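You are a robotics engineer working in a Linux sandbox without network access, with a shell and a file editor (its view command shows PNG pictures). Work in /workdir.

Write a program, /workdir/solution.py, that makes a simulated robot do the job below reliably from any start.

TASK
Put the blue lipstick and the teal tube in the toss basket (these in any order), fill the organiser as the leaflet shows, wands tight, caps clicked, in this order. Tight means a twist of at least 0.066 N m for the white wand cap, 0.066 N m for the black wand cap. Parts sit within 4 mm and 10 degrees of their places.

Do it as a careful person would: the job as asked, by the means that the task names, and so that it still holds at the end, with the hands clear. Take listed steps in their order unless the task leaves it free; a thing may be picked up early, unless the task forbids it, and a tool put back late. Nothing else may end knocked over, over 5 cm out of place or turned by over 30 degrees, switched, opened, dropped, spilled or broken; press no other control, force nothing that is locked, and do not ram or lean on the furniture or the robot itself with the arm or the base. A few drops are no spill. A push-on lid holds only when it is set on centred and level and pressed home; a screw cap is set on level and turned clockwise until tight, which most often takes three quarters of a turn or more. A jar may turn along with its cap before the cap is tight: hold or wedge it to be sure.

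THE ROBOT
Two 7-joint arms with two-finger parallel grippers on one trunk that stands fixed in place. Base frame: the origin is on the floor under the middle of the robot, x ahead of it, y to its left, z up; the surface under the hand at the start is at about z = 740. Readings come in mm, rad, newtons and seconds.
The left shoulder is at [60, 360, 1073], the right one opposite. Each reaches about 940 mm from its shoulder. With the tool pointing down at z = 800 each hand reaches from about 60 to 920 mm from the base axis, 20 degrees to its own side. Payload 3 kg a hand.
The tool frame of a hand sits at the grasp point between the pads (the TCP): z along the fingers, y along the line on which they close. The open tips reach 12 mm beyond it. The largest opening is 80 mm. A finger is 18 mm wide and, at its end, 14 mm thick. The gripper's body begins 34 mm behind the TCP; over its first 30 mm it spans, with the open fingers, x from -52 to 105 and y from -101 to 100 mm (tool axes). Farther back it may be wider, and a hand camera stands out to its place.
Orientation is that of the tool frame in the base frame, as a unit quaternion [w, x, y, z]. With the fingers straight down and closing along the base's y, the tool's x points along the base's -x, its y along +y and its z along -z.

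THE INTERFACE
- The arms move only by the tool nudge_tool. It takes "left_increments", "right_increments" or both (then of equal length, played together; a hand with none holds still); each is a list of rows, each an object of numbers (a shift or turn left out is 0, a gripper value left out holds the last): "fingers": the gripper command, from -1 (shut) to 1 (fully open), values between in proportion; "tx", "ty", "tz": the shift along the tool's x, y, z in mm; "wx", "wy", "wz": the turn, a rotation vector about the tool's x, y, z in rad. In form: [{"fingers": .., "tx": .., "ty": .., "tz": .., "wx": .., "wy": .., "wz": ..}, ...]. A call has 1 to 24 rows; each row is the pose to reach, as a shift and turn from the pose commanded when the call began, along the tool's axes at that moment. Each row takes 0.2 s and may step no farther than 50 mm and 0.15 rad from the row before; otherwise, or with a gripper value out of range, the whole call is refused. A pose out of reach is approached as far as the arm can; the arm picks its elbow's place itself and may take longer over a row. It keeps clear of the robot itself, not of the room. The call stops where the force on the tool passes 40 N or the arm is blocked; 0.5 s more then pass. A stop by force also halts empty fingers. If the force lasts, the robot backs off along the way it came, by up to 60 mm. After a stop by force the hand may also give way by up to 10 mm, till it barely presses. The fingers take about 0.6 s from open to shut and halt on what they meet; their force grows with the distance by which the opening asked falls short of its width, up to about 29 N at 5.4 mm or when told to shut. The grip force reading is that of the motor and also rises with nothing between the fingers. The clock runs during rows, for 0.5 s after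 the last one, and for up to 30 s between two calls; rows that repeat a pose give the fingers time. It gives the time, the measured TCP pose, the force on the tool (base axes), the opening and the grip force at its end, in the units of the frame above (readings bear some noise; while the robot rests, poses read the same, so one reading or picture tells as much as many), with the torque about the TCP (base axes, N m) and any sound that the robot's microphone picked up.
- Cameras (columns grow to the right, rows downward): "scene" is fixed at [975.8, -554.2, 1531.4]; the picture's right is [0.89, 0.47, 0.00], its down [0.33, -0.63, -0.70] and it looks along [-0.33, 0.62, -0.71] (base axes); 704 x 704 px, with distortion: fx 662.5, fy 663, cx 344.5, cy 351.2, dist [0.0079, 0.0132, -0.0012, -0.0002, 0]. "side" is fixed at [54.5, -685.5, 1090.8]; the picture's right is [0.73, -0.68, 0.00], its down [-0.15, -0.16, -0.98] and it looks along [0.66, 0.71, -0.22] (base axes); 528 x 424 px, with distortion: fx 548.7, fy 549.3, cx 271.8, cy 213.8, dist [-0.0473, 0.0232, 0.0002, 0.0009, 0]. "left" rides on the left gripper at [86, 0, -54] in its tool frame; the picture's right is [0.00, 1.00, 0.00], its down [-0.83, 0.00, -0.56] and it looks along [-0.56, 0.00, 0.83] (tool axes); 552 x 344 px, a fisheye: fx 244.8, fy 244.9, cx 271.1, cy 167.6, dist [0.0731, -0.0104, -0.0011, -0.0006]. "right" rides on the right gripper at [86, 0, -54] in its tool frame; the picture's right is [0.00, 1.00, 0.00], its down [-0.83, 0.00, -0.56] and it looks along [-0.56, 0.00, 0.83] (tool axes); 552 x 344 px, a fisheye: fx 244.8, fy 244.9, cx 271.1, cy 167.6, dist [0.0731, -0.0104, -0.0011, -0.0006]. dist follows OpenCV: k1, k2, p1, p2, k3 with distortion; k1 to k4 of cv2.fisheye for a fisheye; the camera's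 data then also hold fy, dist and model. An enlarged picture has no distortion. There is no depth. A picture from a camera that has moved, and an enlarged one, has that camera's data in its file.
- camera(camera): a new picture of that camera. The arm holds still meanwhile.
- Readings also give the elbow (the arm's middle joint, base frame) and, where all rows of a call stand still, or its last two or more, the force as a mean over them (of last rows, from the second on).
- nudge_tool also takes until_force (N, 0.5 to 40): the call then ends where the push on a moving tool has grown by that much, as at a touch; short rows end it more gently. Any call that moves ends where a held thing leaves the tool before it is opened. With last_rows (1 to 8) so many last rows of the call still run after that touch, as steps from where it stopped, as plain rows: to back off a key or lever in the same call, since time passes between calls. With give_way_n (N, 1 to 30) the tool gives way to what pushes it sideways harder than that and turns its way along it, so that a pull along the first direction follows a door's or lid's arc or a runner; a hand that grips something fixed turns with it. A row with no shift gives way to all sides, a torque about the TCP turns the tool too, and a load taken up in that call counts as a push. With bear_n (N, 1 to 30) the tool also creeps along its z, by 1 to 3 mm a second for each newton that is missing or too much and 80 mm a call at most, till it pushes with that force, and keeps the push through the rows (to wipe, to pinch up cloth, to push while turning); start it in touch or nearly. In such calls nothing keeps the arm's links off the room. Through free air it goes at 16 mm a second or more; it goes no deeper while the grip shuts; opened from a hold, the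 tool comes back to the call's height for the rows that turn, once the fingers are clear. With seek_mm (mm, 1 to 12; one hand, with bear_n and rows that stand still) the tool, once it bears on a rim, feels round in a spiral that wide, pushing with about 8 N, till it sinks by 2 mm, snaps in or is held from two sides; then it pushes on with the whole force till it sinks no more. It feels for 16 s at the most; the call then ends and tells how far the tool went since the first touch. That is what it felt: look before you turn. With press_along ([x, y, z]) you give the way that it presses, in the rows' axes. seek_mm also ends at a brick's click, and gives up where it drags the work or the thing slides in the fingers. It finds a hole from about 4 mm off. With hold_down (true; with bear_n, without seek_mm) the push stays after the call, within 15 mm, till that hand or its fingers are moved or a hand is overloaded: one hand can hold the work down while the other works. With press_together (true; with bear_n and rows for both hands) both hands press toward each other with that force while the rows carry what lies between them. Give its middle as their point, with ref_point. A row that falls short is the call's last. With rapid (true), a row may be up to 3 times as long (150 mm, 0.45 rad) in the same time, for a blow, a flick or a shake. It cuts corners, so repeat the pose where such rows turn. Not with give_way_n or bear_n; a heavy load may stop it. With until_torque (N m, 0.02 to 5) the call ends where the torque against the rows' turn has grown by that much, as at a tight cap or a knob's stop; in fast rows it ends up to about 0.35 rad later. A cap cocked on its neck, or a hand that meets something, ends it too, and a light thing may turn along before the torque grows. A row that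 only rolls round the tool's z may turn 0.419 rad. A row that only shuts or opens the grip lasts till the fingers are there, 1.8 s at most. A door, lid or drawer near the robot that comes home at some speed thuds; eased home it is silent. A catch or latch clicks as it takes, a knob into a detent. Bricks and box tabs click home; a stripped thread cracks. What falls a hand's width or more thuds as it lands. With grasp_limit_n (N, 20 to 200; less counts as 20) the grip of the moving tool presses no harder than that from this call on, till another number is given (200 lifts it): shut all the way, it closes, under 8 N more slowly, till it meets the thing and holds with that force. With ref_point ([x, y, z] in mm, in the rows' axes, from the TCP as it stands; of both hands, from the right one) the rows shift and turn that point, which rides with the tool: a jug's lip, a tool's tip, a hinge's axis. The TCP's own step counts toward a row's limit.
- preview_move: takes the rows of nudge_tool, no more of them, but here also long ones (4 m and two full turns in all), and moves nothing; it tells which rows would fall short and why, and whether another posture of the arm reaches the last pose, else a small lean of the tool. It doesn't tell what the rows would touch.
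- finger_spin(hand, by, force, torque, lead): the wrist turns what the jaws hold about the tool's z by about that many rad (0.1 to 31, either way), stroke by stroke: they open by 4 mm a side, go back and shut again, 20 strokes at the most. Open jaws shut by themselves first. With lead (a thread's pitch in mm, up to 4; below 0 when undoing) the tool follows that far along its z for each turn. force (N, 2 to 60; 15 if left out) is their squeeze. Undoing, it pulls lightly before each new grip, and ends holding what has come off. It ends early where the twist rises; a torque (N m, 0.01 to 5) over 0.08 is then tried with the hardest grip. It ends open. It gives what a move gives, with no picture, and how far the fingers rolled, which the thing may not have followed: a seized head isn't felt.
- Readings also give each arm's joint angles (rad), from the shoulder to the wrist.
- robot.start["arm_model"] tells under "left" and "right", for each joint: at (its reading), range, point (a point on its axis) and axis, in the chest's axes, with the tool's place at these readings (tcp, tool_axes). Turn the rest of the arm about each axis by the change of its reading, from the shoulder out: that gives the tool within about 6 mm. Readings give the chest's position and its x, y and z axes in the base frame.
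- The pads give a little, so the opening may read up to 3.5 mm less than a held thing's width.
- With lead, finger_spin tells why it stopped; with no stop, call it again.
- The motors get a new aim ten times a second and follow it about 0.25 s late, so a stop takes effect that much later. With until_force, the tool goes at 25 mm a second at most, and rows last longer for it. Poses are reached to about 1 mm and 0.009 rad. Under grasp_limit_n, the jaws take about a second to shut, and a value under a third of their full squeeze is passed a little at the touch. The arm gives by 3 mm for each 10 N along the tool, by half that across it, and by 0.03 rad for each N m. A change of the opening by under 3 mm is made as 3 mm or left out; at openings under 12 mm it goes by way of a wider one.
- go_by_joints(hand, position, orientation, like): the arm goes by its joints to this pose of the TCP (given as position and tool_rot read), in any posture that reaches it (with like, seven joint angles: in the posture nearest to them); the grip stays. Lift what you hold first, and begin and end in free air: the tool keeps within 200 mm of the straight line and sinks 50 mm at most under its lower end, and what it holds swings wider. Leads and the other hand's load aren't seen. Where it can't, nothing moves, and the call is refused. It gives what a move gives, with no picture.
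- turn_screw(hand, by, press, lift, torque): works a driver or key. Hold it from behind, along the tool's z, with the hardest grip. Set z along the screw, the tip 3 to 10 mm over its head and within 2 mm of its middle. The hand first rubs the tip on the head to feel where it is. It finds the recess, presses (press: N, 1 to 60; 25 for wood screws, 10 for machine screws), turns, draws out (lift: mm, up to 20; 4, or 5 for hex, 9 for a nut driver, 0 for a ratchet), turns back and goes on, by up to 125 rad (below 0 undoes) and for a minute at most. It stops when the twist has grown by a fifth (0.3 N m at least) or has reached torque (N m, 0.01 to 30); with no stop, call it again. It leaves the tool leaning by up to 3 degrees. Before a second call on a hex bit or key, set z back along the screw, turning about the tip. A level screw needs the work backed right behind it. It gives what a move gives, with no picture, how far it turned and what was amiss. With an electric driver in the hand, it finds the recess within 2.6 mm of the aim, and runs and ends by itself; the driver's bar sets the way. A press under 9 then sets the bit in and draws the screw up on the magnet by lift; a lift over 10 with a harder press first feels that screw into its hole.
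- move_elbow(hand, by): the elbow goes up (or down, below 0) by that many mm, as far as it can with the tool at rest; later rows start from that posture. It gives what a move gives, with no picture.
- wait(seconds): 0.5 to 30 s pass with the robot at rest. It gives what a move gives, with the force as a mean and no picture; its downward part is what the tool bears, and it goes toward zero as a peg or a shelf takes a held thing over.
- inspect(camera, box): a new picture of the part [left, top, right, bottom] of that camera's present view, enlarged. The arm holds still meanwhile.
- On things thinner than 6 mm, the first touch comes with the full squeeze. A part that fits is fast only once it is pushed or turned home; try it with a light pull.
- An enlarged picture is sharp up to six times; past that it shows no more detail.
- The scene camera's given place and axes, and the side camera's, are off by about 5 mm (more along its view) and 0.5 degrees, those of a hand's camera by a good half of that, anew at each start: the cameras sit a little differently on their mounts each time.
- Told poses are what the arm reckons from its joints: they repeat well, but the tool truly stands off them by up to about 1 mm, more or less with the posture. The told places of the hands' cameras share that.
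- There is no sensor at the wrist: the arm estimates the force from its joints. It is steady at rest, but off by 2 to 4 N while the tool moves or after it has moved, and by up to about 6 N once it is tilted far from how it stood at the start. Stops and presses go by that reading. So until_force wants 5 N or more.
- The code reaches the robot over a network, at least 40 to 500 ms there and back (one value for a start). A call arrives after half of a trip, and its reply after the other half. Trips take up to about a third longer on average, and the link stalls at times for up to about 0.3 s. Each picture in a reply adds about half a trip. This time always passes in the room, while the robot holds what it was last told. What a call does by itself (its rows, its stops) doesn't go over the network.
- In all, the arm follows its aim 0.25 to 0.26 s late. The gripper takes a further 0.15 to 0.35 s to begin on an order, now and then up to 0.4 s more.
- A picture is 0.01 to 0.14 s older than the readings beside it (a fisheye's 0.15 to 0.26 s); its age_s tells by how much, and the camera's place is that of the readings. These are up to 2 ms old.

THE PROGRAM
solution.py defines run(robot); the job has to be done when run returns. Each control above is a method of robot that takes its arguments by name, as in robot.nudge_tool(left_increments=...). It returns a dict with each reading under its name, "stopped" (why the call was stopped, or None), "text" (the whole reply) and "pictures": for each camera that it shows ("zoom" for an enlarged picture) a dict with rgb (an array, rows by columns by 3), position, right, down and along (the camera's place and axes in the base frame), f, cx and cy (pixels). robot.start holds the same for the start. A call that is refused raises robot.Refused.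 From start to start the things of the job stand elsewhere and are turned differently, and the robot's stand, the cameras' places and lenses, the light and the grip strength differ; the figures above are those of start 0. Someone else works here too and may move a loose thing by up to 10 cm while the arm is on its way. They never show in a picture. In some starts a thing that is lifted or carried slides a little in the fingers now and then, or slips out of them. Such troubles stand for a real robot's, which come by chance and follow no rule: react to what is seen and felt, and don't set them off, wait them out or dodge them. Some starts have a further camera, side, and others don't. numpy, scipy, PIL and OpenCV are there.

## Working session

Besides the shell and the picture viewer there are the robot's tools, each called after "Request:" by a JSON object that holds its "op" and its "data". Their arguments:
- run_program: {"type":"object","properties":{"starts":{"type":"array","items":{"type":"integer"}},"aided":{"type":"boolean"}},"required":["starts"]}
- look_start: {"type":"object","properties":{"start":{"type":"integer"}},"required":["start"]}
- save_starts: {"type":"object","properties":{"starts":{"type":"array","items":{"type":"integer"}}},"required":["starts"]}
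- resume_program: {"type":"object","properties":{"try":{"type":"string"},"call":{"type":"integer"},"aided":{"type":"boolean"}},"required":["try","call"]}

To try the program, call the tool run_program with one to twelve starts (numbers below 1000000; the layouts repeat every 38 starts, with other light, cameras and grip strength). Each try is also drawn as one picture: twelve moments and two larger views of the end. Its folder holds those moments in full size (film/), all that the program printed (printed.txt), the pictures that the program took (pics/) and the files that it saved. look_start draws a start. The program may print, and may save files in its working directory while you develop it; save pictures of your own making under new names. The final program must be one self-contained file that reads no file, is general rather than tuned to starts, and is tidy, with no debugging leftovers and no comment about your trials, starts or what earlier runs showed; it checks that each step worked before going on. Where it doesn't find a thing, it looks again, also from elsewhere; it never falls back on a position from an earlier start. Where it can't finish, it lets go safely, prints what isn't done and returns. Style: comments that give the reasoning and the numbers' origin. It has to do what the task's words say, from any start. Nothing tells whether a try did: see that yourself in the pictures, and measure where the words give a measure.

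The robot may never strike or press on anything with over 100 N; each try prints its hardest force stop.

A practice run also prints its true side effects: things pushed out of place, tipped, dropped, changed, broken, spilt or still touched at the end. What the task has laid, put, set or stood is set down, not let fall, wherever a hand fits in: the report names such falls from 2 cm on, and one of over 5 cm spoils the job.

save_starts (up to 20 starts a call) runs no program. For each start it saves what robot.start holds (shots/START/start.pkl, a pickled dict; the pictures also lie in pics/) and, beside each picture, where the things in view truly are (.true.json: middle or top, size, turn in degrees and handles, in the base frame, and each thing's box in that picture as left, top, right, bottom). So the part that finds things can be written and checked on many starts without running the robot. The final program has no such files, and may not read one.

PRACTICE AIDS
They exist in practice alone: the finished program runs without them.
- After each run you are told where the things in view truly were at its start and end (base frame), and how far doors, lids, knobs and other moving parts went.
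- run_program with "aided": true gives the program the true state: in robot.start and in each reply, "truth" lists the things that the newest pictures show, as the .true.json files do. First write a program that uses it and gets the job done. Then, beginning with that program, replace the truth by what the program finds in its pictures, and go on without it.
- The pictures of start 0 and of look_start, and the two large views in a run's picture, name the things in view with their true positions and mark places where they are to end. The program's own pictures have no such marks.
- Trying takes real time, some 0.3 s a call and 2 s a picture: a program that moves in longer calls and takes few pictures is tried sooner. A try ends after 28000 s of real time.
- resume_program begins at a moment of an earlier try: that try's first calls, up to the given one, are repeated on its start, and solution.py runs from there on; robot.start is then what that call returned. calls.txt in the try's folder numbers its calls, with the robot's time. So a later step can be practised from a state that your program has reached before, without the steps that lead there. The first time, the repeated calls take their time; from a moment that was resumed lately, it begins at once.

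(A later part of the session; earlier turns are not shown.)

```bash
cd /workdir; ls -R runs/003_start6; cat runs/003_start6/calls.txt; cat runs/003_start6/pics/*zoom*.json
```

```text
runs/003_start6:
calls.txt
film
film.png
pics
printed.txt
solution.py

runs/003_start6/film:
00_0s.png
01_0s.png
02_0s.png
03_0s.png
04_0s.png
05_0s.png
06_3s.png
07_3s.png
08_3s.png
09_3s.png
10_3s.png
11_3s.png

runs/003_start6/pics:
000_left.json
000_left.png
000_right.json
000_right.png
000_scene.json
000_scene.png
000_side.json
000_side.png
002_right.json
002_right.png
003_zoom.json
003_zoom.png
004_zoom.json
004_zoom.png
005_zoom.json
005_zoom.png
006_zoom.json
006_zoom.png
1 1.8 s nudge_tool
2 2.0 s camera
3 2.2 s inspect
4 2.4 s inspect
5 2.6 s inspect
6 2.9 s inspect
{"position": [574.5, -38.2, 1058.5], "right": [0.0002, 1.0, -0.0011], "down": [0.4564, 0.0008, 0.8898], "along": [0.8898, -0.0007, -0.4564], "f": 452.4, "cx": 265.7, "cy": 231.6, "age_s": 0.251}{"position": [159.9, 749.6, 1387.4], "right": [-0.8091, -0.5877, 0.0], "down": [-0.3295, 0.4535, -0.8281], "along": [0.4867, -0.67, -0.5606], "f": 1540.2, "cx": 714.5, "cy": 471.8, "age_s": 0.048}{"position": [159.9, 749.6, 1387.4], "right": [-0.8091, -0.5877, 0.0], "down": [-0.3295, 0.4535, -0.8281], "along": [0.4867, -0.67, -0.5606], "f": 3840.9, "cx": 730.3, "cy": 710.1, "age_s": 0.046}{"position": [159.9, 749.6, 1387.4], "right": [-0.8091, -0.5877, 0.0], "down": [-0.3295, 0.4535, -0.8281], "along": [0.4867, -0.67, -0.5606], "f": 2879.7, "cx": 503.7, "cy": 225.2, "age_s": 0.033}
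```

View /workdir/runs/003_start6/pics/003_zoom.png

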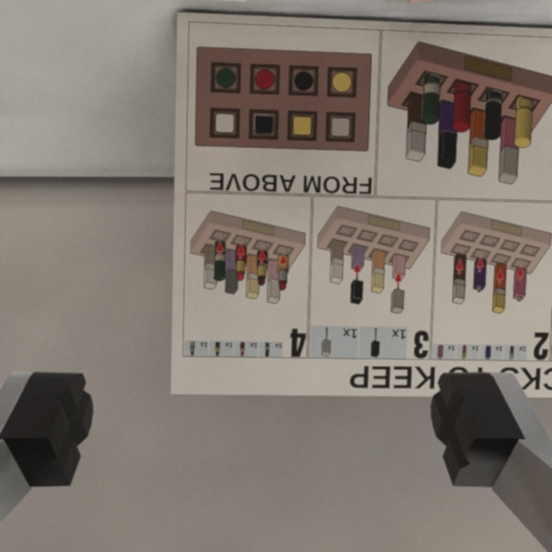

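View /workdir/runs/003_start6/pics/004_zoom.png

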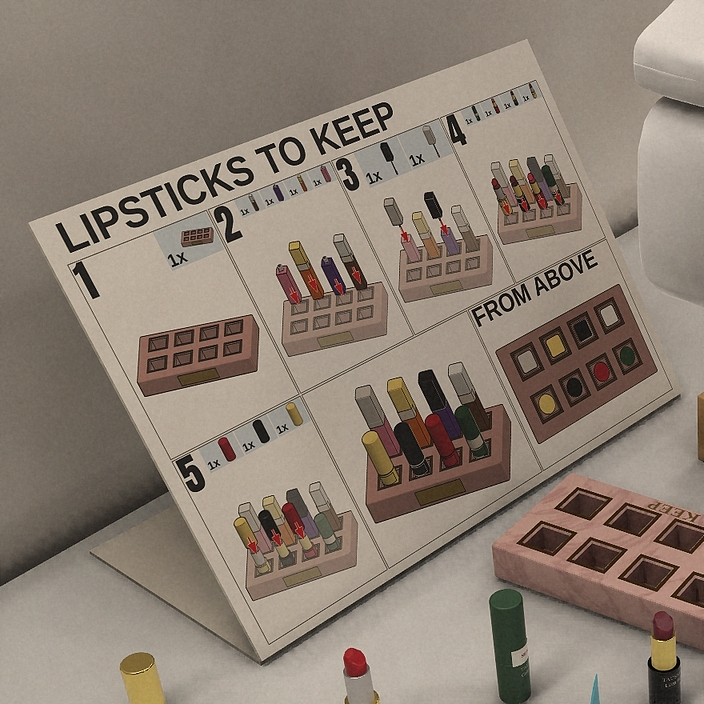

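View /workdir/runs/003_start6/pics/006_zoom.png

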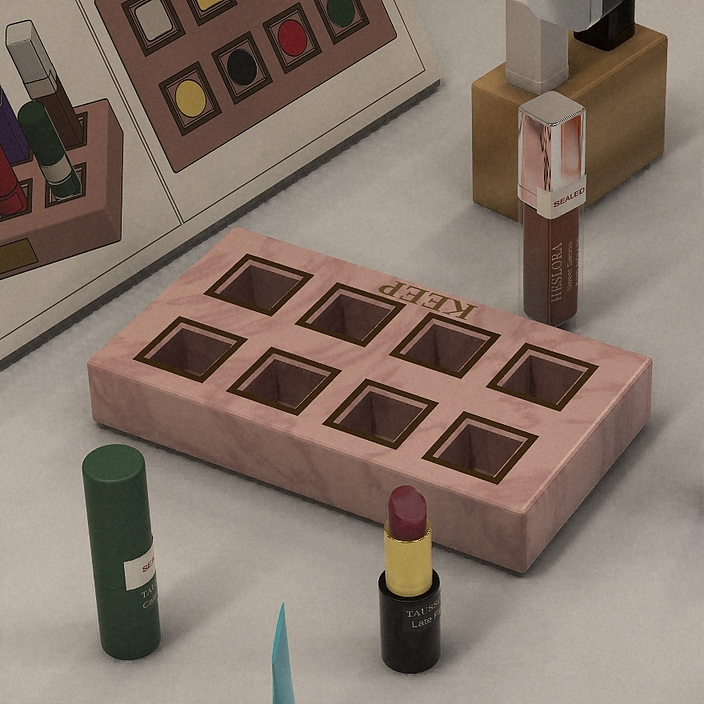

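View /workdir/runs/003_start6/film.png

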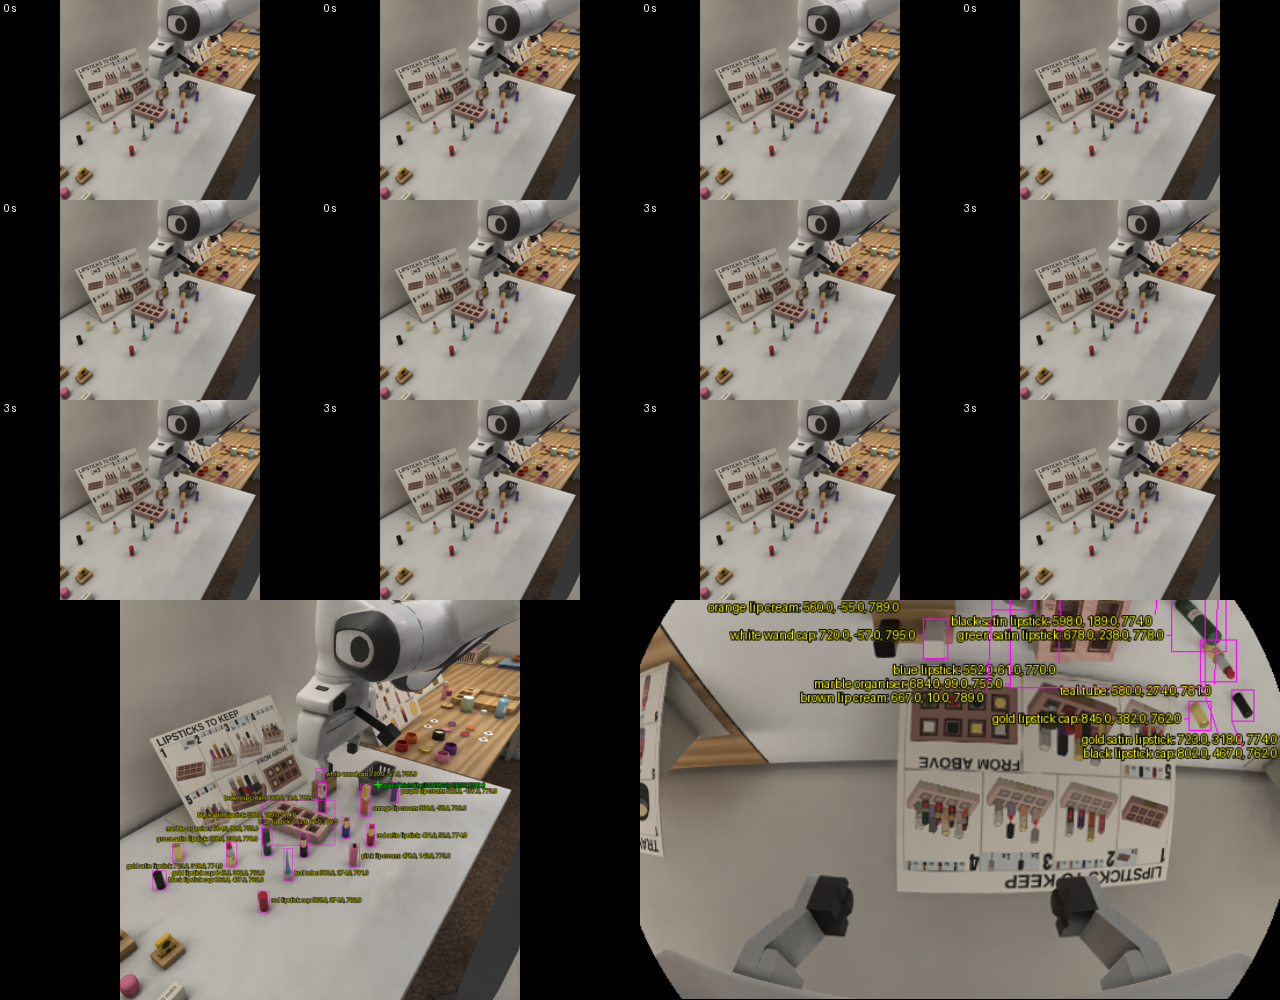

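```bash
cd /workdir; cat > dev.py <<'E'
import json,glob,pickle,numpy as np,cv2
def truth(s):
    d={}
    for f in glob.glob(f'/workdir/shots/{s}/pics/*.true.json'):
        for t in json.load(open(f))['things']: d[t['name']]=t
    return d
def start(s): return pickle.load(open(f'/workdir/shots/{s}/start.pkl','rb'))
def loadpic(path):
    p=json.load(open(path.replace('.png','.json')))
    p={k:(np.array(v) if isinstance(v,list) else v) for k,v in p.items()}
    p['rgb']=cv2.imread(path)[...,::-1].copy()
    return p
def proj(p,X):
    X=np.asarray(X,float); d=X-p['position']
    c=np.stack([d@p['right'],d@p['down'],d@p['along']],-1)
    fy=p.get('fy',p['f'])
    if p.get('model')=='fisheye':
        r=np.hypot(c[...,0],c[...,1])+1e-9; th=np.arctan2(r,c[...,2]); k=p['dist']
        t=th*(1+k[0]*th**2+k[1]*th**4+k[2]*th**6+k[3]*th**8)
        x=c[...,0]*t/r; y=c[...,1]*t/r
    else:
        x=c[...,0]/c[...,2]; y=c[...,1]/c[...,2]
        if 'dist' in p:
            k1,k2,p1,p2,k3=p['dist']; r2=x*x+y*y; g=1+k1*r2+k2*r2**2+k3*r2**3
            x,y=x*g+2*p1*x*y+p2*(r2+2*x*x), y*g+p1*(r2+2*y*y)+2*p2*x*y
    return np.stack([p['f']*x+p['cx'],fy*y+p['cy']],-1)
E
python3 -c "
from dev import *
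ims=[]
for s in range(38):
    st=start(s)
    # leaflet plane approx: foot x~880, leaning back
    u,v=np.meshgrid(np.linspace(350,-350,280),np.linspace(330,-40,150))
    X=np.stack([880+v*0.6,u,740+v*0.8],-1)
    p=st['pictures']['side']
    q=proj(p,X).astype(np.float32)
    ims.append(cv2.remap(p['rgb'][...,::-1],q[...,0],q[...,1],cv2.INTER_CUBIC))
    cv2.putText(ims[-1],str(s),(2,14),0,0.5,(0,255,255))
ims+= [ims[0]*0]*4
cv2.imwrite('v/a.png',np.vstack([np.hstack(ims[i:i+7]) for i in range(0,42,7)]))
import collections
R=collections.defaultdict(list)
for s in range(38):
    for n,t in truth(s).items(): R[n].append(list(t.get('centre',t.get('top')))+[t['yaw']]+t['size'][:2])
for n,a in R.items(): a=np.array(a); print(n,len(a),a.min(0),a.max(0))
print([truth(s)['marble organiser']['yaw'] for s in range(38)])
print([(start(s)['pictures']['left']['f'],start(s)['pictures']['left']['rgb'].shape[1]) for s in range(8)])
"
```

```text
blue lipstick 38 [ 430.  -87.  770. -180.   20.   20.] [861. 503. 770. 176.  20.  20.]
toss basket 38 [ 472. -365.  742. -172.  108.   61.] [788. -69. 742. 177. 108.  61.]
teal tube 38 [ 580.  159.  781. -109.   27.   19.] [846. 434. 781. -36.  27.  19.]
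marble organiser 38 [ 506.  -49.  755. -179.  180.  100.] [823. 239. 755. 180. 180. 100.]
gold satin lipstick 38 [ 426.  -11.  774. -155.   20.   20.] [854. 446. 774. 180.  20.  20.]
black satin lipstick 38 [ 447.  -40.  774. -180.   20.   20.] [895. 467. 774. 167.  20.  20.]
red satin lipstick 38 [ 426. -160.  774. -152.   20.   20.] [881. 391. 774. 171.  20.  20.]
green satin lipstick 38 [ 478. -148.  778. -179.   20.   20.] [949. 468. 778. 179.  20.  20.]
pink lip cream 38 [ 444. -252.  773. -174.   19.   19.] [892. 226. 773. 179.  19.  19.]
orange lip cream 38 [ 503. -209.  789. -128.   19.   19.] [822.  47. 789. -54.  19.  19.]
purple lip cream 38 [ 434. -291.  773. -151.   19.   19.] [879. 295. 773. 162.  19.  19.]
brown lip cream 38 [ 511. -214.  789. -120.   19.   19.] [835.  86. 789. -49.  19.  19.]
gold lipstick cap 38 [ 389. -108.  762. -176.   20.   20.] [886. 470. 762. 172.  20.  20.]
black lipstick cap 38 [ 428. -119.  762. -176.   20.   20.] [908. 519. 762. 173.  20.  20.]
red lipstick cap 38 [ 399.  -47.  762. -175.   20.   20.] [822. 564. 762. 177.  20.  20.]
white wand cap 38 [ 685. -193.  795. -104.   19.   19.] [850.  72. 795. -71.  19.  19.]
[-96.0, -25.0, 146.0, -179.0, -94.0, -176.0, 7.0, 4.0, -145.0, -83.0, 171.0, -39.0, 61.0, 172.0, -89.0, -172.0, 180.0, -91.0, -147.0, -85.0, 80.0, -90.0, -40.0, -167.0, -174.0, -2.0, -127.0, -86.0, 87.0, -92.0, -179.0, -72.0, 66.0, -34.0, -27.0, 96.0, -91.0, -90.0]
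[(244.8, 552), (244.8, 552), (244.8, 552), (244.8, 552), (244.8, 552), (244.8, 552), (244.8, 552), (244.8, 552)]
```

View /workdir/v/a.png

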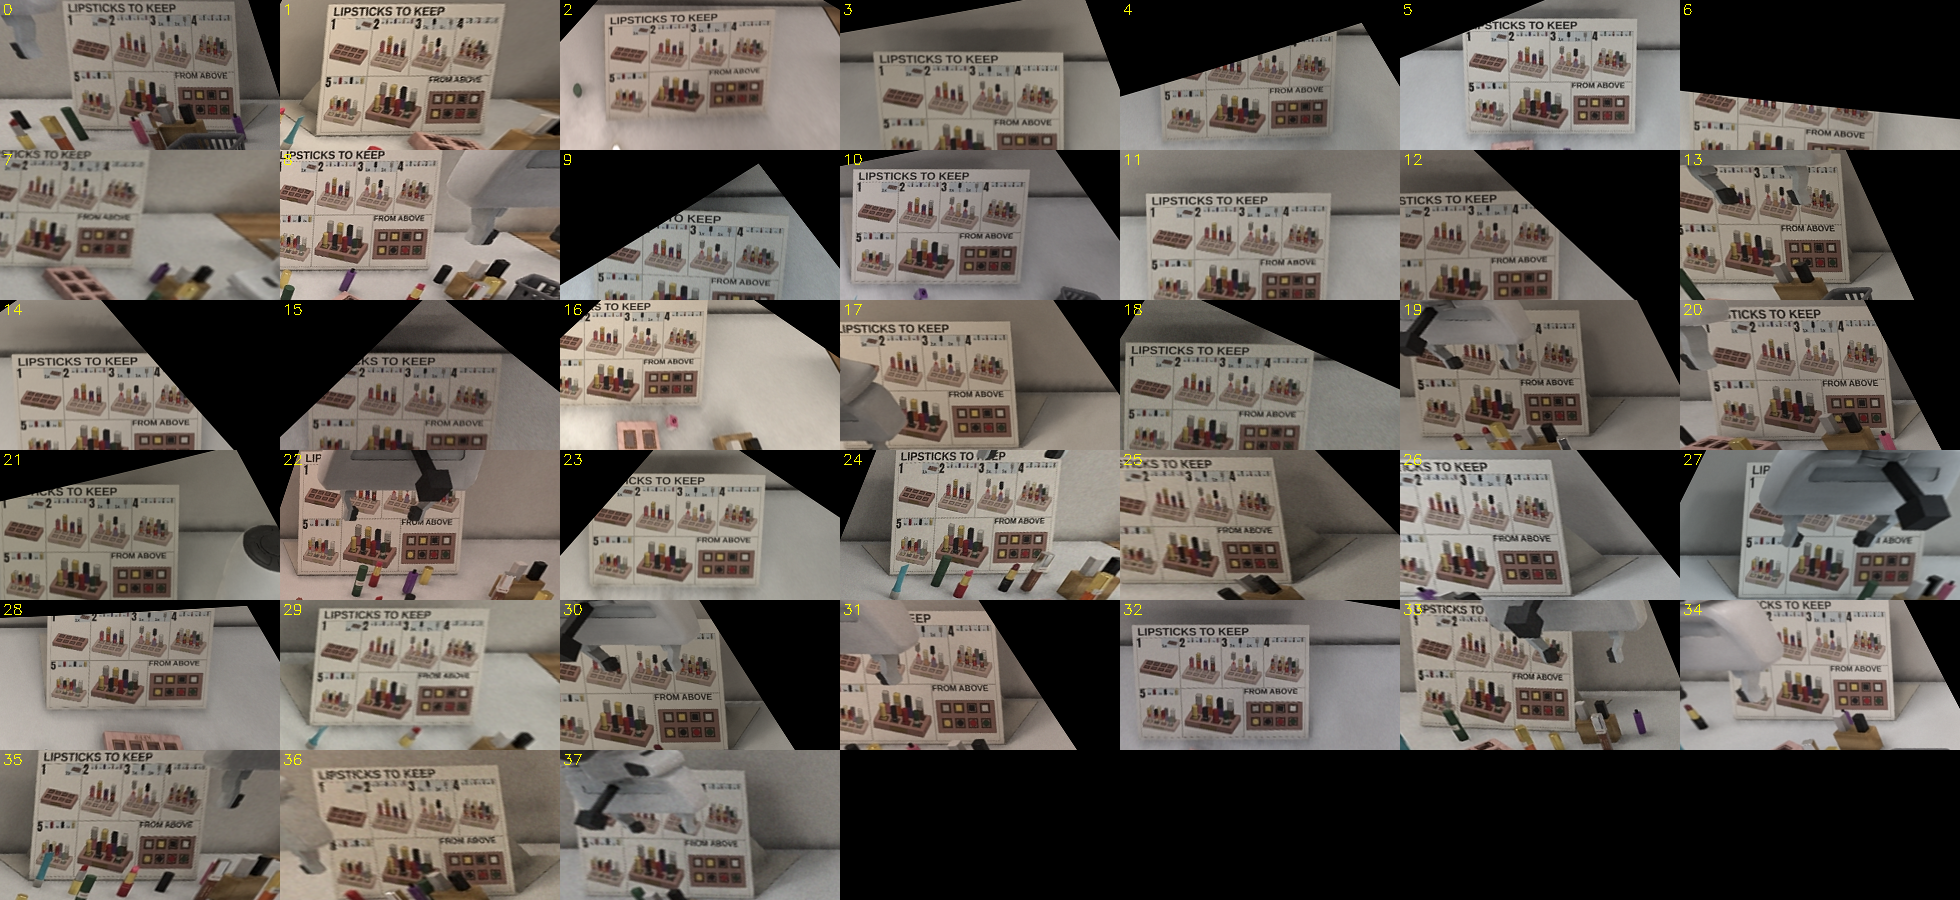

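```bash
cd /workdir; cat > lib0.py <<'E'
import numpy as np, cv2, math
from scipy.spatial.transform import Rotation as Ro
from dev import proj
def rotm(q): return Ro.from_quat([q[1],q[2],q[3],q[0]]).as_matrix()
DOWN=np.diag([-1.,1,-1])
def Rz(a): return Ro.from_euler('z',a).as_matrix()
def Ry(a): return Ro.from_euler('y',a).as_matrix()
def ori(yaw,tilt=0): return Rz(math.radians(yaw))@DOWN@Ry(-math.radians(tilt))
class Bot:
    def __init__(s,robot):
        s.r=robot; s.last=robot.start; s.cmd={h:s.pose(h) for h in('left','right')}
    def pose(s,h): return np.array(s.last[h+'_position']),rotm(s.last[h+'_tool_rot'])
    def call(s,name,**k):
        s.last=getattr(s.r,name)(**k); return s.last
    def go(s,h,p=None,R=None,fingers=None,step=45,astep=.14,hold=0,**k):
        p0,R0=s.cmd[h]
        p=p0 if p is None else np.array(p,float); R=R0 if R is None else R
        w=Ro.from_matrix(R0.T@R).as_rotvec(); t=R0.T@(p-p0)
        n=max(1,math.ceil(max(np.linalg.norm(t)/step,np.linalg.norm(w)/astep)))
        if n+hold>24:
            s.go(h,(p0+p)/2,R0@Ro.from_rotvec(w/2).as_matrix(),fingers,step,astep,**k)
            if s.last['stopped']: return s.last
            return s.go(h,p,R,fingers,step,astep,hold,**k)
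        rows=[dict(zip(('tx','ty','tz','wx','wy','wz'),map(float,np.r_[t,w]*min(i,n)/n))) for i in range(1,n+1+hold)]
        if fingers is not None: rows[0]['fingers']=fingers
        s.call('nudge_tool',**{h+'_increments':rows},**k)
        pm,Rm=s.pose(h)
        s.cmd[h]=(pm,Rm) if s.last['stopped'] else (p,R)
        print(h,'->',p.round(1),'err',(pm-p).round(1),(Ro.from_matrix(Rm@R.T).as_rotvec()*1000).round(1),'F',s.last[h+'_ft_force'],s.last[h+'_moment'],'gap',s.last[h+'_finger_gap'],s.last[h+'_grasp_force'],'t',s.last['clock'],s.last['stopped'] or '', s.extra())
        return s.last
    def extra(s):
        return [l for l in s.last['text'].split('\n') if not l.startswith(('left_','right_','clock','chest','left joints','right joints'))]
    def look(s,cam):
        s.pic=s.r.camera(camera=cam)['pictures'][cam]; return s.pic
    def campose(s,h):
        p,R=s.pose(h); pic=dict(s.r.start['pictures'][h]); p0=np.array(s.r.start[h+'_position']); R0=rotm(s.r.start[h+'_tool_rot'])
        M=R@R0.T
        for k in('right','down','along'): pic[k]=M@pic[k]
        pic['position']=p+M@(pic['position']-p0); return pic
    def zoom(s,cam,X,half):
        pic=s.campose(cam) if cam in('left','right') else s.r.start['pictures'][cam]
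        u,v=proj(pic,X)
        return s.r.inspect(camera=cam,box=[int(u-half),int(v-half),int(u+half),int(v+half)])['pictures']['zoom']
E
cat > solution.py <<'E'
import sys; sys.path.insert(0,'/workdir')
from lib0 import *
def run(robot):
    b=Bot(robot)
    cam=robot.start['pictures']['side']['position']
    P=np.array([480,-250,1050.])
    b.go('left',[450,450,1100])
    a=math.degrees(math.atan2(P[1]-cam[1],P[0]-cam[0]))
    for yaw in (a,a-90,a+90):
        b.go('right',P,ori(yaw))
        print(b.last['text'].split('\n')[-3])
        b.zoom('side',P+[0,0,70],130)
    b.go('right',P,ori(a),fingers=-0.5,hold=3)
    b.zoom('side',P+[0,0,15],45)
    b.go('right',P,ori(a-90),fingers=-0.5,hold=3)
    b.zoom('side',P+[0,0,15],45)
    b.look('right')
    for d in (0.3,0.6,1,2,-1,-1,-.5,-.5):
        b.go('right',b.cmd['right'][0]+[d,0,0])
E
```

```text
(no output)
```

Request:
{"op": "run_program", "data": {"starts": [0]}}

```text
start 0: the program crashed; ended at 4 s after 3 calls; force stops 0; side effects: none; picture: runs/004_start0/film.png
truly, at the start (base frame, mm): blue lipstick middle [538.0, 403.0, 770.0], turned 148.0 degrees; toss basket top [708.0, -265.0, 742.0], turned -90.0 degrees; teal tube middle [761.0, 260.0, 781.0], turned -60.0 degrees; marble organiser middle [637.0, 49.0, 755.0], turned -96.0 degrees; gold satin lipstick middle [792.0, 201.0, 774.0], turned -144.0 degrees; black satin lipstick middle [755.0, 411.0, 774.0], turned 113.0 degrees; red satin lipstick middle [540.0, 274.0, 774.0], turned 26.0 degrees; green satin lipstick middle [841.0, 114.0, 778.0], turned 145.0 degrees; pink lip cream middle [813.0, -51.0, 773.0], turned 65.0 degrees; orange lip cream middle [726.0, 46.0, 789.0], turned -82.0 degrees; purple lip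 cream middle [836.0, -271.0, 773.0], turned 130.0 degrees; brown lip cream middle [750.0, -133.0, 789.0], turned -84.0 degrees; gold lipstick cap middle [543.0, 73.0, 762.0], turned -74.0 degrees; black lipstick cap middle [908.0, 314.0, 762.0], turned 101.0 degrees; red lipstick cap middle [756.0, 323.0, 762.0], turned -19.0 degrees; white wand cap middle [799.0, -142.0, 795.0], turned -87.0 degrees
truly, at the end (base frame, mm): blue lipstick middle [538.0, 403.0, 770.0], turned 148.0 degrees; toss basket top [708.0, -265.0, 742.0], turned -90.0 degrees; teal tube middle [761.0, 260.0, 781.0], turned -60.0 degrees; marble organiser middle [637.0, 49.0, 755.0], turned -96.0 degrees; gold satin lipstick middle [792.0, 201.0, 774.0], turned -144.0 degrees; black satin lipstick middle [755.0, 411.0, 774.0], turned 113.0 degrees; red satin lipstick middle [540.0, 274.0, 774.0], turned 26.0 degrees; green satin lipstick middle [841.0, 114.0, 778.0], turned 145.0 degrees; pink lip cream middle [813.0, -51.0, 773.0], turned 65.0 degrees; orange lip cream middle [726.0, 46.0, 789.0], turned -82.0 degrees; purple lip cream middle [836.0, -271.0, 773.0], turned 130.0 degrees; brown lip cream middle [750.0, -133.0, 789.0], turned -84.0 degrees; gold lipstick cap middle [543.0, 73.0, 762.0], turned -74.0 degrees; black lipstick cap middle [908.0, 314.0, 762.0], turned 101.0 degrees; red lipstick cap middle [756.0, 323.0, 762.0], turned -19.0 degrees; white wand cap middle [799.0, -142.0, 795.0], turned -87.0 degrees
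left -> [ 450.  450. 1100.] err [-0.5 -0.4  0.3] [-4. -2.  0.] F [0.4, -0.2, -0.1] [-0.06, -0.02, -0.1] gap 80.1 0.1 t 1.8  []
right -> [ 480. -250. 1050.] err [ 0.2 -0.5 -0.1] [ 1.8  0.8 -0.4] F [4.2, 0.5, -1.0] [-0.02, 0.42, -0.02] gap 80.1 0.1 t 3.9  []
right joints allow a turn about the tool's z of: [2.793, -3.84]
Traceback (most recent call last):
  File "solution.py", line 12, in run
    b.zoom('side',P+[0,0,70],130)
    ~~~~~~^^^^^^^^^^^^^^^^^^^^^^^
  File "/workdir/lib0.py", line 43, in zoom
    return s.r.inspect(camera=cam,box=[int(u-half),int(v-half),int(u+half),int(v+half)])['pictures']['zoom']
           ~~~~~~~~~~~^^^^^^^^^^^^^^^^^^^^^^^^^^^^^^^^^^^^^^^^^^^^^^^^^^^^^^^^^^^^^^^^^^
Refused: -66 is not a number from 0 to 424
```

```bash
cd /workdir; sed -i 's/P=np.array(\[480,-250,1050.\])/P=np.array([480,-230,900.])/' solution.py
```

```text
(no output)
```

Request:
{"op": "run_program", "data": {"starts": [0], "aided": true}}

```text
start 0: the program ran to its end; ended at 27 s after 20 calls; force stops 0; side effects: none; picture: runs/005_start0/film.png
truly, at the start (base frame, mm): blue lipstick middle [538.0, 403.0, 770.0], turned 148.0 degrees; toss basket top [708.0, -265.0, 742.0], turned -90.0 degrees; teal tube middle [761.0, 260.0, 781.0], turned -60.0 degrees; marble organiser middle [637.0, 49.0, 755.0], turned -96.0 degrees; gold satin lipstick middle [792.0, 201.0, 774.0], turned -144.0 degrees; black satin lipstick middle [755.0, 411.0, 774.0], turned 113.0 degrees; red satin lipstick middle [540.0, 274.0, 774.0], turned 26.0 degrees; green satin lipstick middle [841.0, 114.0, 778.0], turned 145.0 degrees; pink lip cream middle [813.0, -51.0, 773.0], turned 65.0 degrees; orange lip cream middle [726.0, 46.0, 789.0], turned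 -82.0 degrees; purple lip cream middle [836.0, -271.0, 773.0], turned 130.0 degrees; brown lip cream middle [750.0, -133.0, 789.0], turned -84.0 degrees; gold lipstick cap middle [543.0, 73.0, 762.0], turned -74.0 degrees; black lipstick cap middle [908.0, 314.0, 762.0], turned 101.0 degrees; red lipstick cap middle [756.0, 323.0, 762.0], turned -19.0 degrees; white wand cap middle [799.0, -142.0, 795.0], turned -87.0 degrees
truly, at the end (base frame, mm): blue lipstick middle [538.0, 403.0, 770.0], turned 148.0 degrees; toss basket top [708.0, -265.0, 742.0], turned -90.0 degrees; teal tube middle [761.0, 260.0, 781.0], turned -60.0 degrees; marble organiser middle [637.0, 49.0, 755.0], turned -96.0 degrees; gold satin lipstick middle [792.0, 201.0, 774.0], turned -144.0 degrees; black satin lipstick middle [755.0, 411.0, 774.0], turned 113.0 degrees; red satin lipstick middle [540.0, 274.0, 774.0], turned 26.0 degrees; green satin lipstick middle [841.0, 114.0, 778.0], turned 145.0 degrees; pink lip cream middle [813.0, -51.0, 773.0], turned 65.0 degrees; orange lip cream middle [726.0, 46.0, 789.0], turned -82.0 degrees; purple lip cream middle [836.0, -271.0, 773.0], turned 130.0 degrees; brown lip cream middle [750.0, -133.0, 789.0], turned -84.0 degrees; gold lipstick cap middle [543.0, 73.0, 762.0], turned -74.0 degrees; black lipstick cap middle [908.0, 314.0, 762.0], turned 101.0 degrees; red lipstick cap middle [756.0, 323.0, 762.0], turned -19.0 degrees; white wand cap middle [799.0, -142.0, 795.0], turned -87.0 degrees
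left -> [ 450.  450. 1100.] err [-0.5 -0.4  0.3] [-4. -2.  0.] F [0.4, -0.2, -0.1] [-0.06, -0.02, -0.1] gap 80.1 0.1 t 1.8  []
right -> [ 480. -230.  900.] err [-0.5 -0.1 -0.2] [-1.8 -0.8  3.2] F [3.6, 1.3, 0.5] [-0.13, 0.33, 0.04] gap 80.1 0.1 t 3.6  []
right joints allow a turn about the tool's z of: [2.443, -2.967]
right -> [ 480. -230.  900.] err [ 0.  -0.6  0.1] [ 0.3  6.3 -6.7] F [4.0, 1.3, 0.5] [-0.16, 0.41, 0.1] gap 80.1 0.1 t 6.9  []
right joints allow a turn about the tool's z of: [0.873, -4.538]
right -> [ 480. -230.  900.] err [ 0.  -0.5  0. ] [-1.1  2.6  4.1] F [3.0, 0.2, -0.8] [0.01, 0.23, 0.01] gap 80.1 0.0 t 12.3  []
right joints allow a turn about the tool's z of: [4.014, -1.396]
right -> [ 480. -230.  900.] err [-0.1 -0.6  0. ] [ 1.8  0.8 -0.5] F [3.1, 0.4, -1.1] [-0.13, 0.38, -0.02] gap 19.9 0.0 t 16.1  []
right -> [ 480. -230.  900.] err [-0.3 -0.6  0. ] [ 1.9 -0.7 -0.4] F [1.8, -1.2, 0.1] [0.17, 0.17, 0.02] gap 19.9 0.0 t 20.0  []
right -> [ 480.3 -230.   900. ] err [-0.6 -0.6  0. ] [ 1.9 -0.7 -0.4] F [1.9, -1.1, -0.1] [0.15, 0.17, 0.0] gap 19.9 0.1 t 21.2  []
right -> [ 480.9 -230.   900. ] err [-0.  -0.1  0.1] [ 1.9 -0.7 -0.4] F [0.9, -1.0, 0.2] [0.1, 0.07, 0.03] gap 19.9 0.0 t 22.0  []
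right -> [ 481.9 -230.   900. ] err [ 0.1 -0.4  0.1] [ 1.9 -0.7 -0.4] F [0.2, -0.8, 0.3] [0.02, 0.04, 0.05] gap 19.9 0.1 t 22.9  []
right -> [ 483.9 -230.   900. ] err [-0.  -0.7  0.4] [ 1.9 -0.7 -0.4] F [0.1, -1.4, 0.1] [0.04, 0.06, 0.03] gap 19.9 0.0 t 23.7  []
right -> [ 482.9 -230.   900. ] err [-0.4 -0.4  0.5] [ 1.9 -0.7 -0.4] F [1.8, -0.2, 0.2] [0.0, 0.22, 0.09] gap 19.9 0.0 t 24.5  []
right -> [ 481.9 -230.   900. ] err [-0.4 -0.9  0.3] [ 1.9 -0.7 -0.4] F [2.4, 0.7, 0.4] [-0.1, 0.3, 0.1] gap 19.9 0.0 t 25.4  []
right -> [ 481.4 -230.   900. ] err [ 0.1 -0.9  0.4] [ 1.9 -0.7 -0.4] F [2.4, 0.7, 0.4] [-0.1, 0.31, 0.09] gap 19.9 0.0 t 26.2  []
right -> [ 480.9 -230.   900. ] err [-0.  -0.6  0.2] [ 1.9 -0.7 -0.4] F [2.2, 1.4, 0.7] [-0.16, 0.25, 0.06] gap 19.9 0.1 t 27.0  []
```

```bash
cd /workdir; ls runs/005_start0/pics | grep png; python3 -c "
from dev import *
import math
fs=sorted(glob.glob('runs/005_start0/pics/*zoom.png'))
P=np.array([480,-230,900.])
ims=[]
for i,f in enumerate(fs):
    p=loadpic(f)
    d=P-p['position']; d[2]=0; d/=np.linalg.norm(d); s=np.array([d[1],-d[0],0])
    H=160 if i<3 else 50; k=2 if i<3 else 6.4
    u,v=np.meshgrid(np.arange(640)/k-H,(H*1.6 if i<3 else 70)-np.arange(640)/k)
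    X=P+u[...,None]*s+v[...,None]*np.array([0,0,1.])
    q=proj(p,X).astype(np.float32)
    im=cv2.remap(p['rgb'][...,::-1].copy(),q[...,0],q[...,1],cv2.INTER_CUBIC)
    im=cv2.convertScaleAbs(im,alpha=1.4)
    st=20 if i<3 else 10
    for t in range(-300,300,st):
        x=int((t+H)*k); y=int(((H*1.6 if i<3 else 70)-t)*k)
        o=im.copy(); cv2.line(o,(x,0),(x,640),(0,255,0),1); cv2.line(o,(0,y),(640,y),(0,255,0),1); im=cv2.addWeighted(im,.75,o,.25,0)
        cv2.putText(im,str(t),(x,635),0,.3,(0,255,255)); cv2.putText(im,str(t),(0,y),0,.3,(0,255,255))
    ims.append(im)
ims.append(cv2.resize(cv2.imread(glob.glob('runs/005_start0/pics/*[1-9]_right.png')[0]),(640,400))); ims[-1]=np.vstack([ims[-1],np.zeros((240,640,3),np.uint8)])
cv2.imwrite('v/a.png',np.vstack([np.hstack(ims[:3]),np.hstack(ims[3:])]))
"
```

```text
000_left.png
000_right.png
000_scene.png
000_side.png
003_zoom.png
006_zoom.png
009_zoom.png
011_zoom.png
014_zoom.png
015_right.png
```

View /workdir/v/a.png

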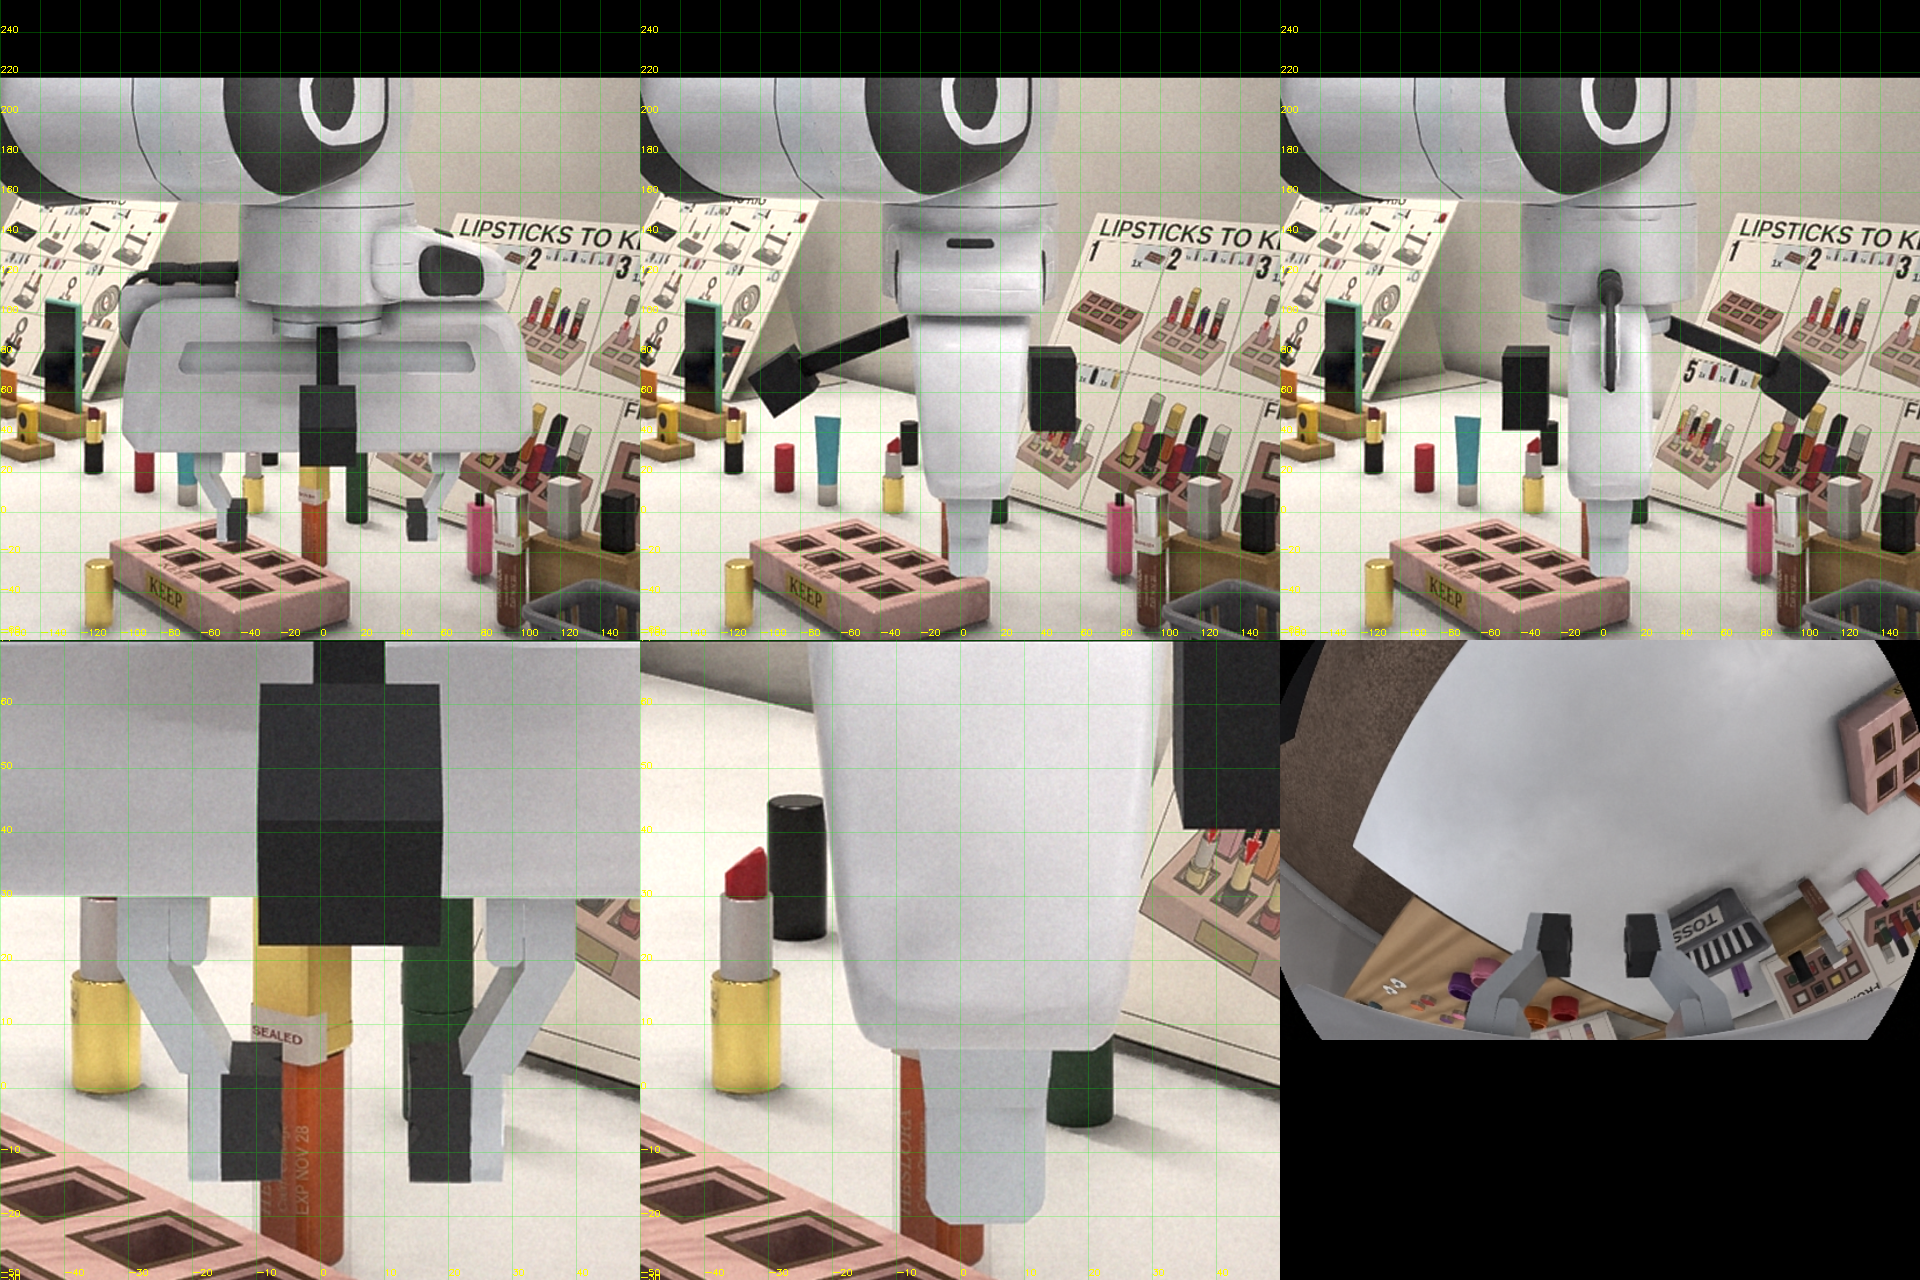

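```bash
cd /workdir; cat > solution.py <<'E'
import sys; sys.path.insert(0,'/workdir')
from lib0 import *
import lib0
def run(robot):
    b=Bot(robot)
    T={t['name']:np.array(t.get('centre',t.get('top'))) for t in robot.start['truth']}
    b.go('right',[450,-400,1050])
    def view(h,X,half=46,yaw=0,tilt=20,d=200):
        R=ori(yaw,tilt); al=R@np.array([-.56,0,.83]); 
        # aim 15 deg above the axis (towards the picture's top)
        dirv=R@np.array([-.35,0,.937])
        c=X-d*dirv; p=c-R@np.array([86,0,-54.])
        p[2]=max(p[2],865)
        b.go(h,p,R)
        b.zoom(h,X,half)
    for n in ['blue lipstick','red satin lipstick','teal tube','red lipstick cap','gold satin lipstick','green satin lipstick','orange lip cream']:
        view('left',T[n],60,tilt=30)
    view('left',T['marble organiser'],110,tilt=-10,d=240)
    view('left',T['marble organiser']+[-20,20,10],46,tilt=-20,d=220)
    b.go('left',[450,400,1050],ori(0))
    for n in ['purple lip cream','brown lip cream']:
        view('right',T[n],65,tilt=30)
    view('right',T['purple lip cream']+[0,0,30],46,tilt=0,d=170)
    view('right',T['white wand cap']+[0,-20,0],70,tilt=10,d=250,yaw=-30)
    view('right',T['toss basket']+[0,0,20],100,tilt=0,d=250)
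    view('right',np.array([980,-60,850.]),160,tilt=45,d=330)
E
```

```text
(no output)
```

Request:
{"op": "run_program", "data": {"starts": [0], "aided": true}}

```text
start 0: the program crashed; ended at 17 s after 17 calls; force stops 0; side effects: none; picture: runs/006_start0/film.png
truly, at the start (base frame, mm): blue lipstick middle [538.0, 403.0, 770.0], turned 148.0 degrees; toss basket top [708.0, -265.0, 742.0], turned -90.0 degrees; teal tube middle [761.0, 260.0, 781.0], turned -60.0 degrees; marble organiser middle [637.0, 49.0, 755.0], turned -96.0 degrees; gold satin lipstick middle [792.0, 201.0, 774.0], turned -144.0 degrees; black satin lipstick middle [755.0, 411.0, 774.0], turned 113.0 degrees; red satin lipstick middle [540.0, 274.0, 774.0], turned 26.0 degrees; green satin lipstick middle [841.0, 114.0, 778.0], turned 145.0 degrees; pink lip cream middle [813.0, -51.0, 773.0], turned 65.0 degrees; orange lip cream middle [726.0, 46.0, 789.0], turned -82.0 degrees; purple lip cream middle [836.0, -271.0, 773.0], turned 130.0 degrees; brown lip cream middle [750.0, -133.0, 789.0], turned -84.0 degrees; gold lipstick cap middle [543.0, 73.0, 762.0], turned -74.0 degrees; black lipstick cap middle [908.0, 314.0, 762.0], turned 101.0 degrees; red lipstick cap middle [756.0, 323.0, 762.0], turned -19.0 degrees; white wand cap middle [799.0, -142.0, 795.0], turned -87.0 degrees
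truly, at the end (base frame, mm): blue lipstick middle [538.0, 403.0, 770.0], turned 148.0 degrees; toss basket top [708.0, -265.0, 742.0], turned -90.0 degrees; teal tube middle [761.0, 260.0, 781.0], turned -60.0 degrees; marble organiser middle [637.0, 49.0, 755.0], turned -96.0 degrees; gold satin lipstick middle [792.0, 201.0, 774.0], turned -144.0 degrees; black satin lipstick middle [755.0, 411.0, 774.0], turned 113.0 degrees; red satin lipstick middle [540.0, 274.0, 774.0], turned 26.0 degrees; green satin lipstick middle [841.0, 114.0, 778.0], turned 145.0 degrees; pink lip cream middle [813.0, -51.0, 773.0], turned 65.0 degrees; orange lip cream middle [726.0, 46.0, 789.0], turned -82.0 degrees; purple lip cream middle [836.0, -271.0, 773.0], turned 130.0 degrees; brown lip cream middle [750.0, -133.0, 789.0], turned -84.0 degrees; gold lipstick cap middle [543.0, 73.0, 762.0], turned -74.0 degrees; black lipstick cap middle [908.0, 314.0, 762.0], turned 101.0 degrees; red lipstick cap middle [756.0, 323.0, 762.0], turned -19.0 degrees; white wand cap middle [799.0, -142.0, 795.0], turned -87.0 degrees
right -> [ 450. -400. 1050.] err [-0.3 -0.5  0. ] [4. 0. 2.] F [1.7, 2.8, 1.2] [-0.24, 0.24, -0.07] gap 80.1 0.1 t 1.8  []
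left -> [485.2 403.  893.5] err [-0.3  0.  -0.2] [ 0.5 -0.3 -1.9] F [1.5, 0.3, 0.5] [-0.11, 0.0, 0.1] gap 80.1 0.1 t 4.0  []
left -> [487.2 274.  897.5] err [0.1 0.4 0.2] [ 1.  -0.3 -3.9] F [3.0, -0.4, -0.3] [-0.01, 0.27, 0.12] gap 80.1 0.0 t 5.4  []
left -> [708.2 260.  904.5] err [0.5 0.2 0.2] [ 1.   1.6 -3.9] F [2.1, 0.0, -0.8] [-0.06, 0.22, 0.02] gap 80.1 0.1 t 7.4  []
left -> [703.2 323.  885.5] err [-0.5 -0.7 -0.1] [ 1.  -0.3 -3.9] F [1.5, 0.1, -1.4] [0.1, -0.08, 0.14] gap 80.1 0.1 t 9.4  []
left -> [739.2 201.  897.5] err [ 0.2 -0.4  0.4] [ 2.4  1.6 -1.4] F [1.6, 1.4, -0.6] [-0.14, 0.16, 0.18] gap 80.1 0.1 t 10.8  []
left -> [788.2 114.  901.5] err [0.2 0.3 0.5] [ 0.5 -0.3 -1.9] F [2.2, 0.8, -0.7] [-0.21, 0.03, 0.3] gap 80.1 0.0 t 13.0  []
left -> [673.2  46.  912.5] err [ 0.8 -0.4  0.9] [ 0.5 -0.3 -1.9] F [2.2, 0.0, -0.2] [-0.19, 0.13, 0.0] gap 80.1 0.0 t 15.2  []
left -> [668.6  49.  922.9] err [-0.   0.3  0.5] [-0.2  1.7 -2. ] F [-0.4, 0.1, -1.1] [0.05, -0.12, 0.12] gap 80.1 0.1 t 17.3  []
Traceback (most recent call last):
  File "solution.py", line 18, in run
    view('left',T['marble organiser'],110,tilt=-10,d=240)
    ~~~~^^^^^^^^^^^^^^^^^^^^^^^^^^^^^^^^^^^^^^^^^^^^^^^^^
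  File "solution.py", line 15, in view
    b.zoom(h,X,half)
    ~~~~~~^^^^^^^^^^
  File "/workdir/lib0.py", line 43, in zoom
    return s.r.inspect(camera=cam,box=[int(u-half),int(v-half),int(u+half),int(v+half)])['pictures']['zoom']
           ~~~~~~~~~~~^^^^^^^^^^^^^^^^^^^^^^^^^^^^^^^^^^^^^^^^^^^^^^^^^^^^^^^^^^^^^^^^^^
Refused: -1 is not a number from 0 to 344
```

```bash
cd /workdir; python3 - <<'E'
s=open('lib0.py').read()
s=s.replace("        return s.r.inspect(","        H,W=pic['rgb'].shape[:2]; u=min(max(u,half),W-half); v=min(max(v,half),H-half)\n        return s.r.inspect(")
open('lib0.py','w').write(s)
E
sed -i "s/for n in \['blue lipstick','red satin lipstick','teal tube','red lipstick cap','gold satin lipstick','green satin lipstick','orange lip cream'\]/for n in []/" solution.py
cat > mont.py <<'E'
import sys,cv2,numpy as np
def mont(ims,cols=4,size=480,out='/workdir/v/a.png'):
    o=[]
    for i in ims:
        if isinstance(i,str): i=cv2.imread(i)
        k=size/max(i.shape[:2]); i=cv2.resize(i,None,fx=k,fy=k,interpolation=cv2.INTER_AREA if k<1 else cv2.INTER_CUBIC)
        o.append(i)
    H=max(i.shape[0] for i in o); W=max(i.shape[1] for i in o)
    o=[np.pad(i,((0,H-i.shape[0]),(0,W-i.shape[1]),(0,0))) for i in o]
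    while len(o)%cols: o.append(o[0]*0)
    cv2.imwrite(out,np.vstack([np.hstack(o[i:i+cols]) for i in range(0,len(o),cols)]))
if __name__=='__main__': mont(sys.argv[3:],int(sys.argv[1]),int(sys.argv[2]))
E
python3 mont.py 4 480 runs/006_start0/pics/*zoom.png
```

```text
(no output)
```

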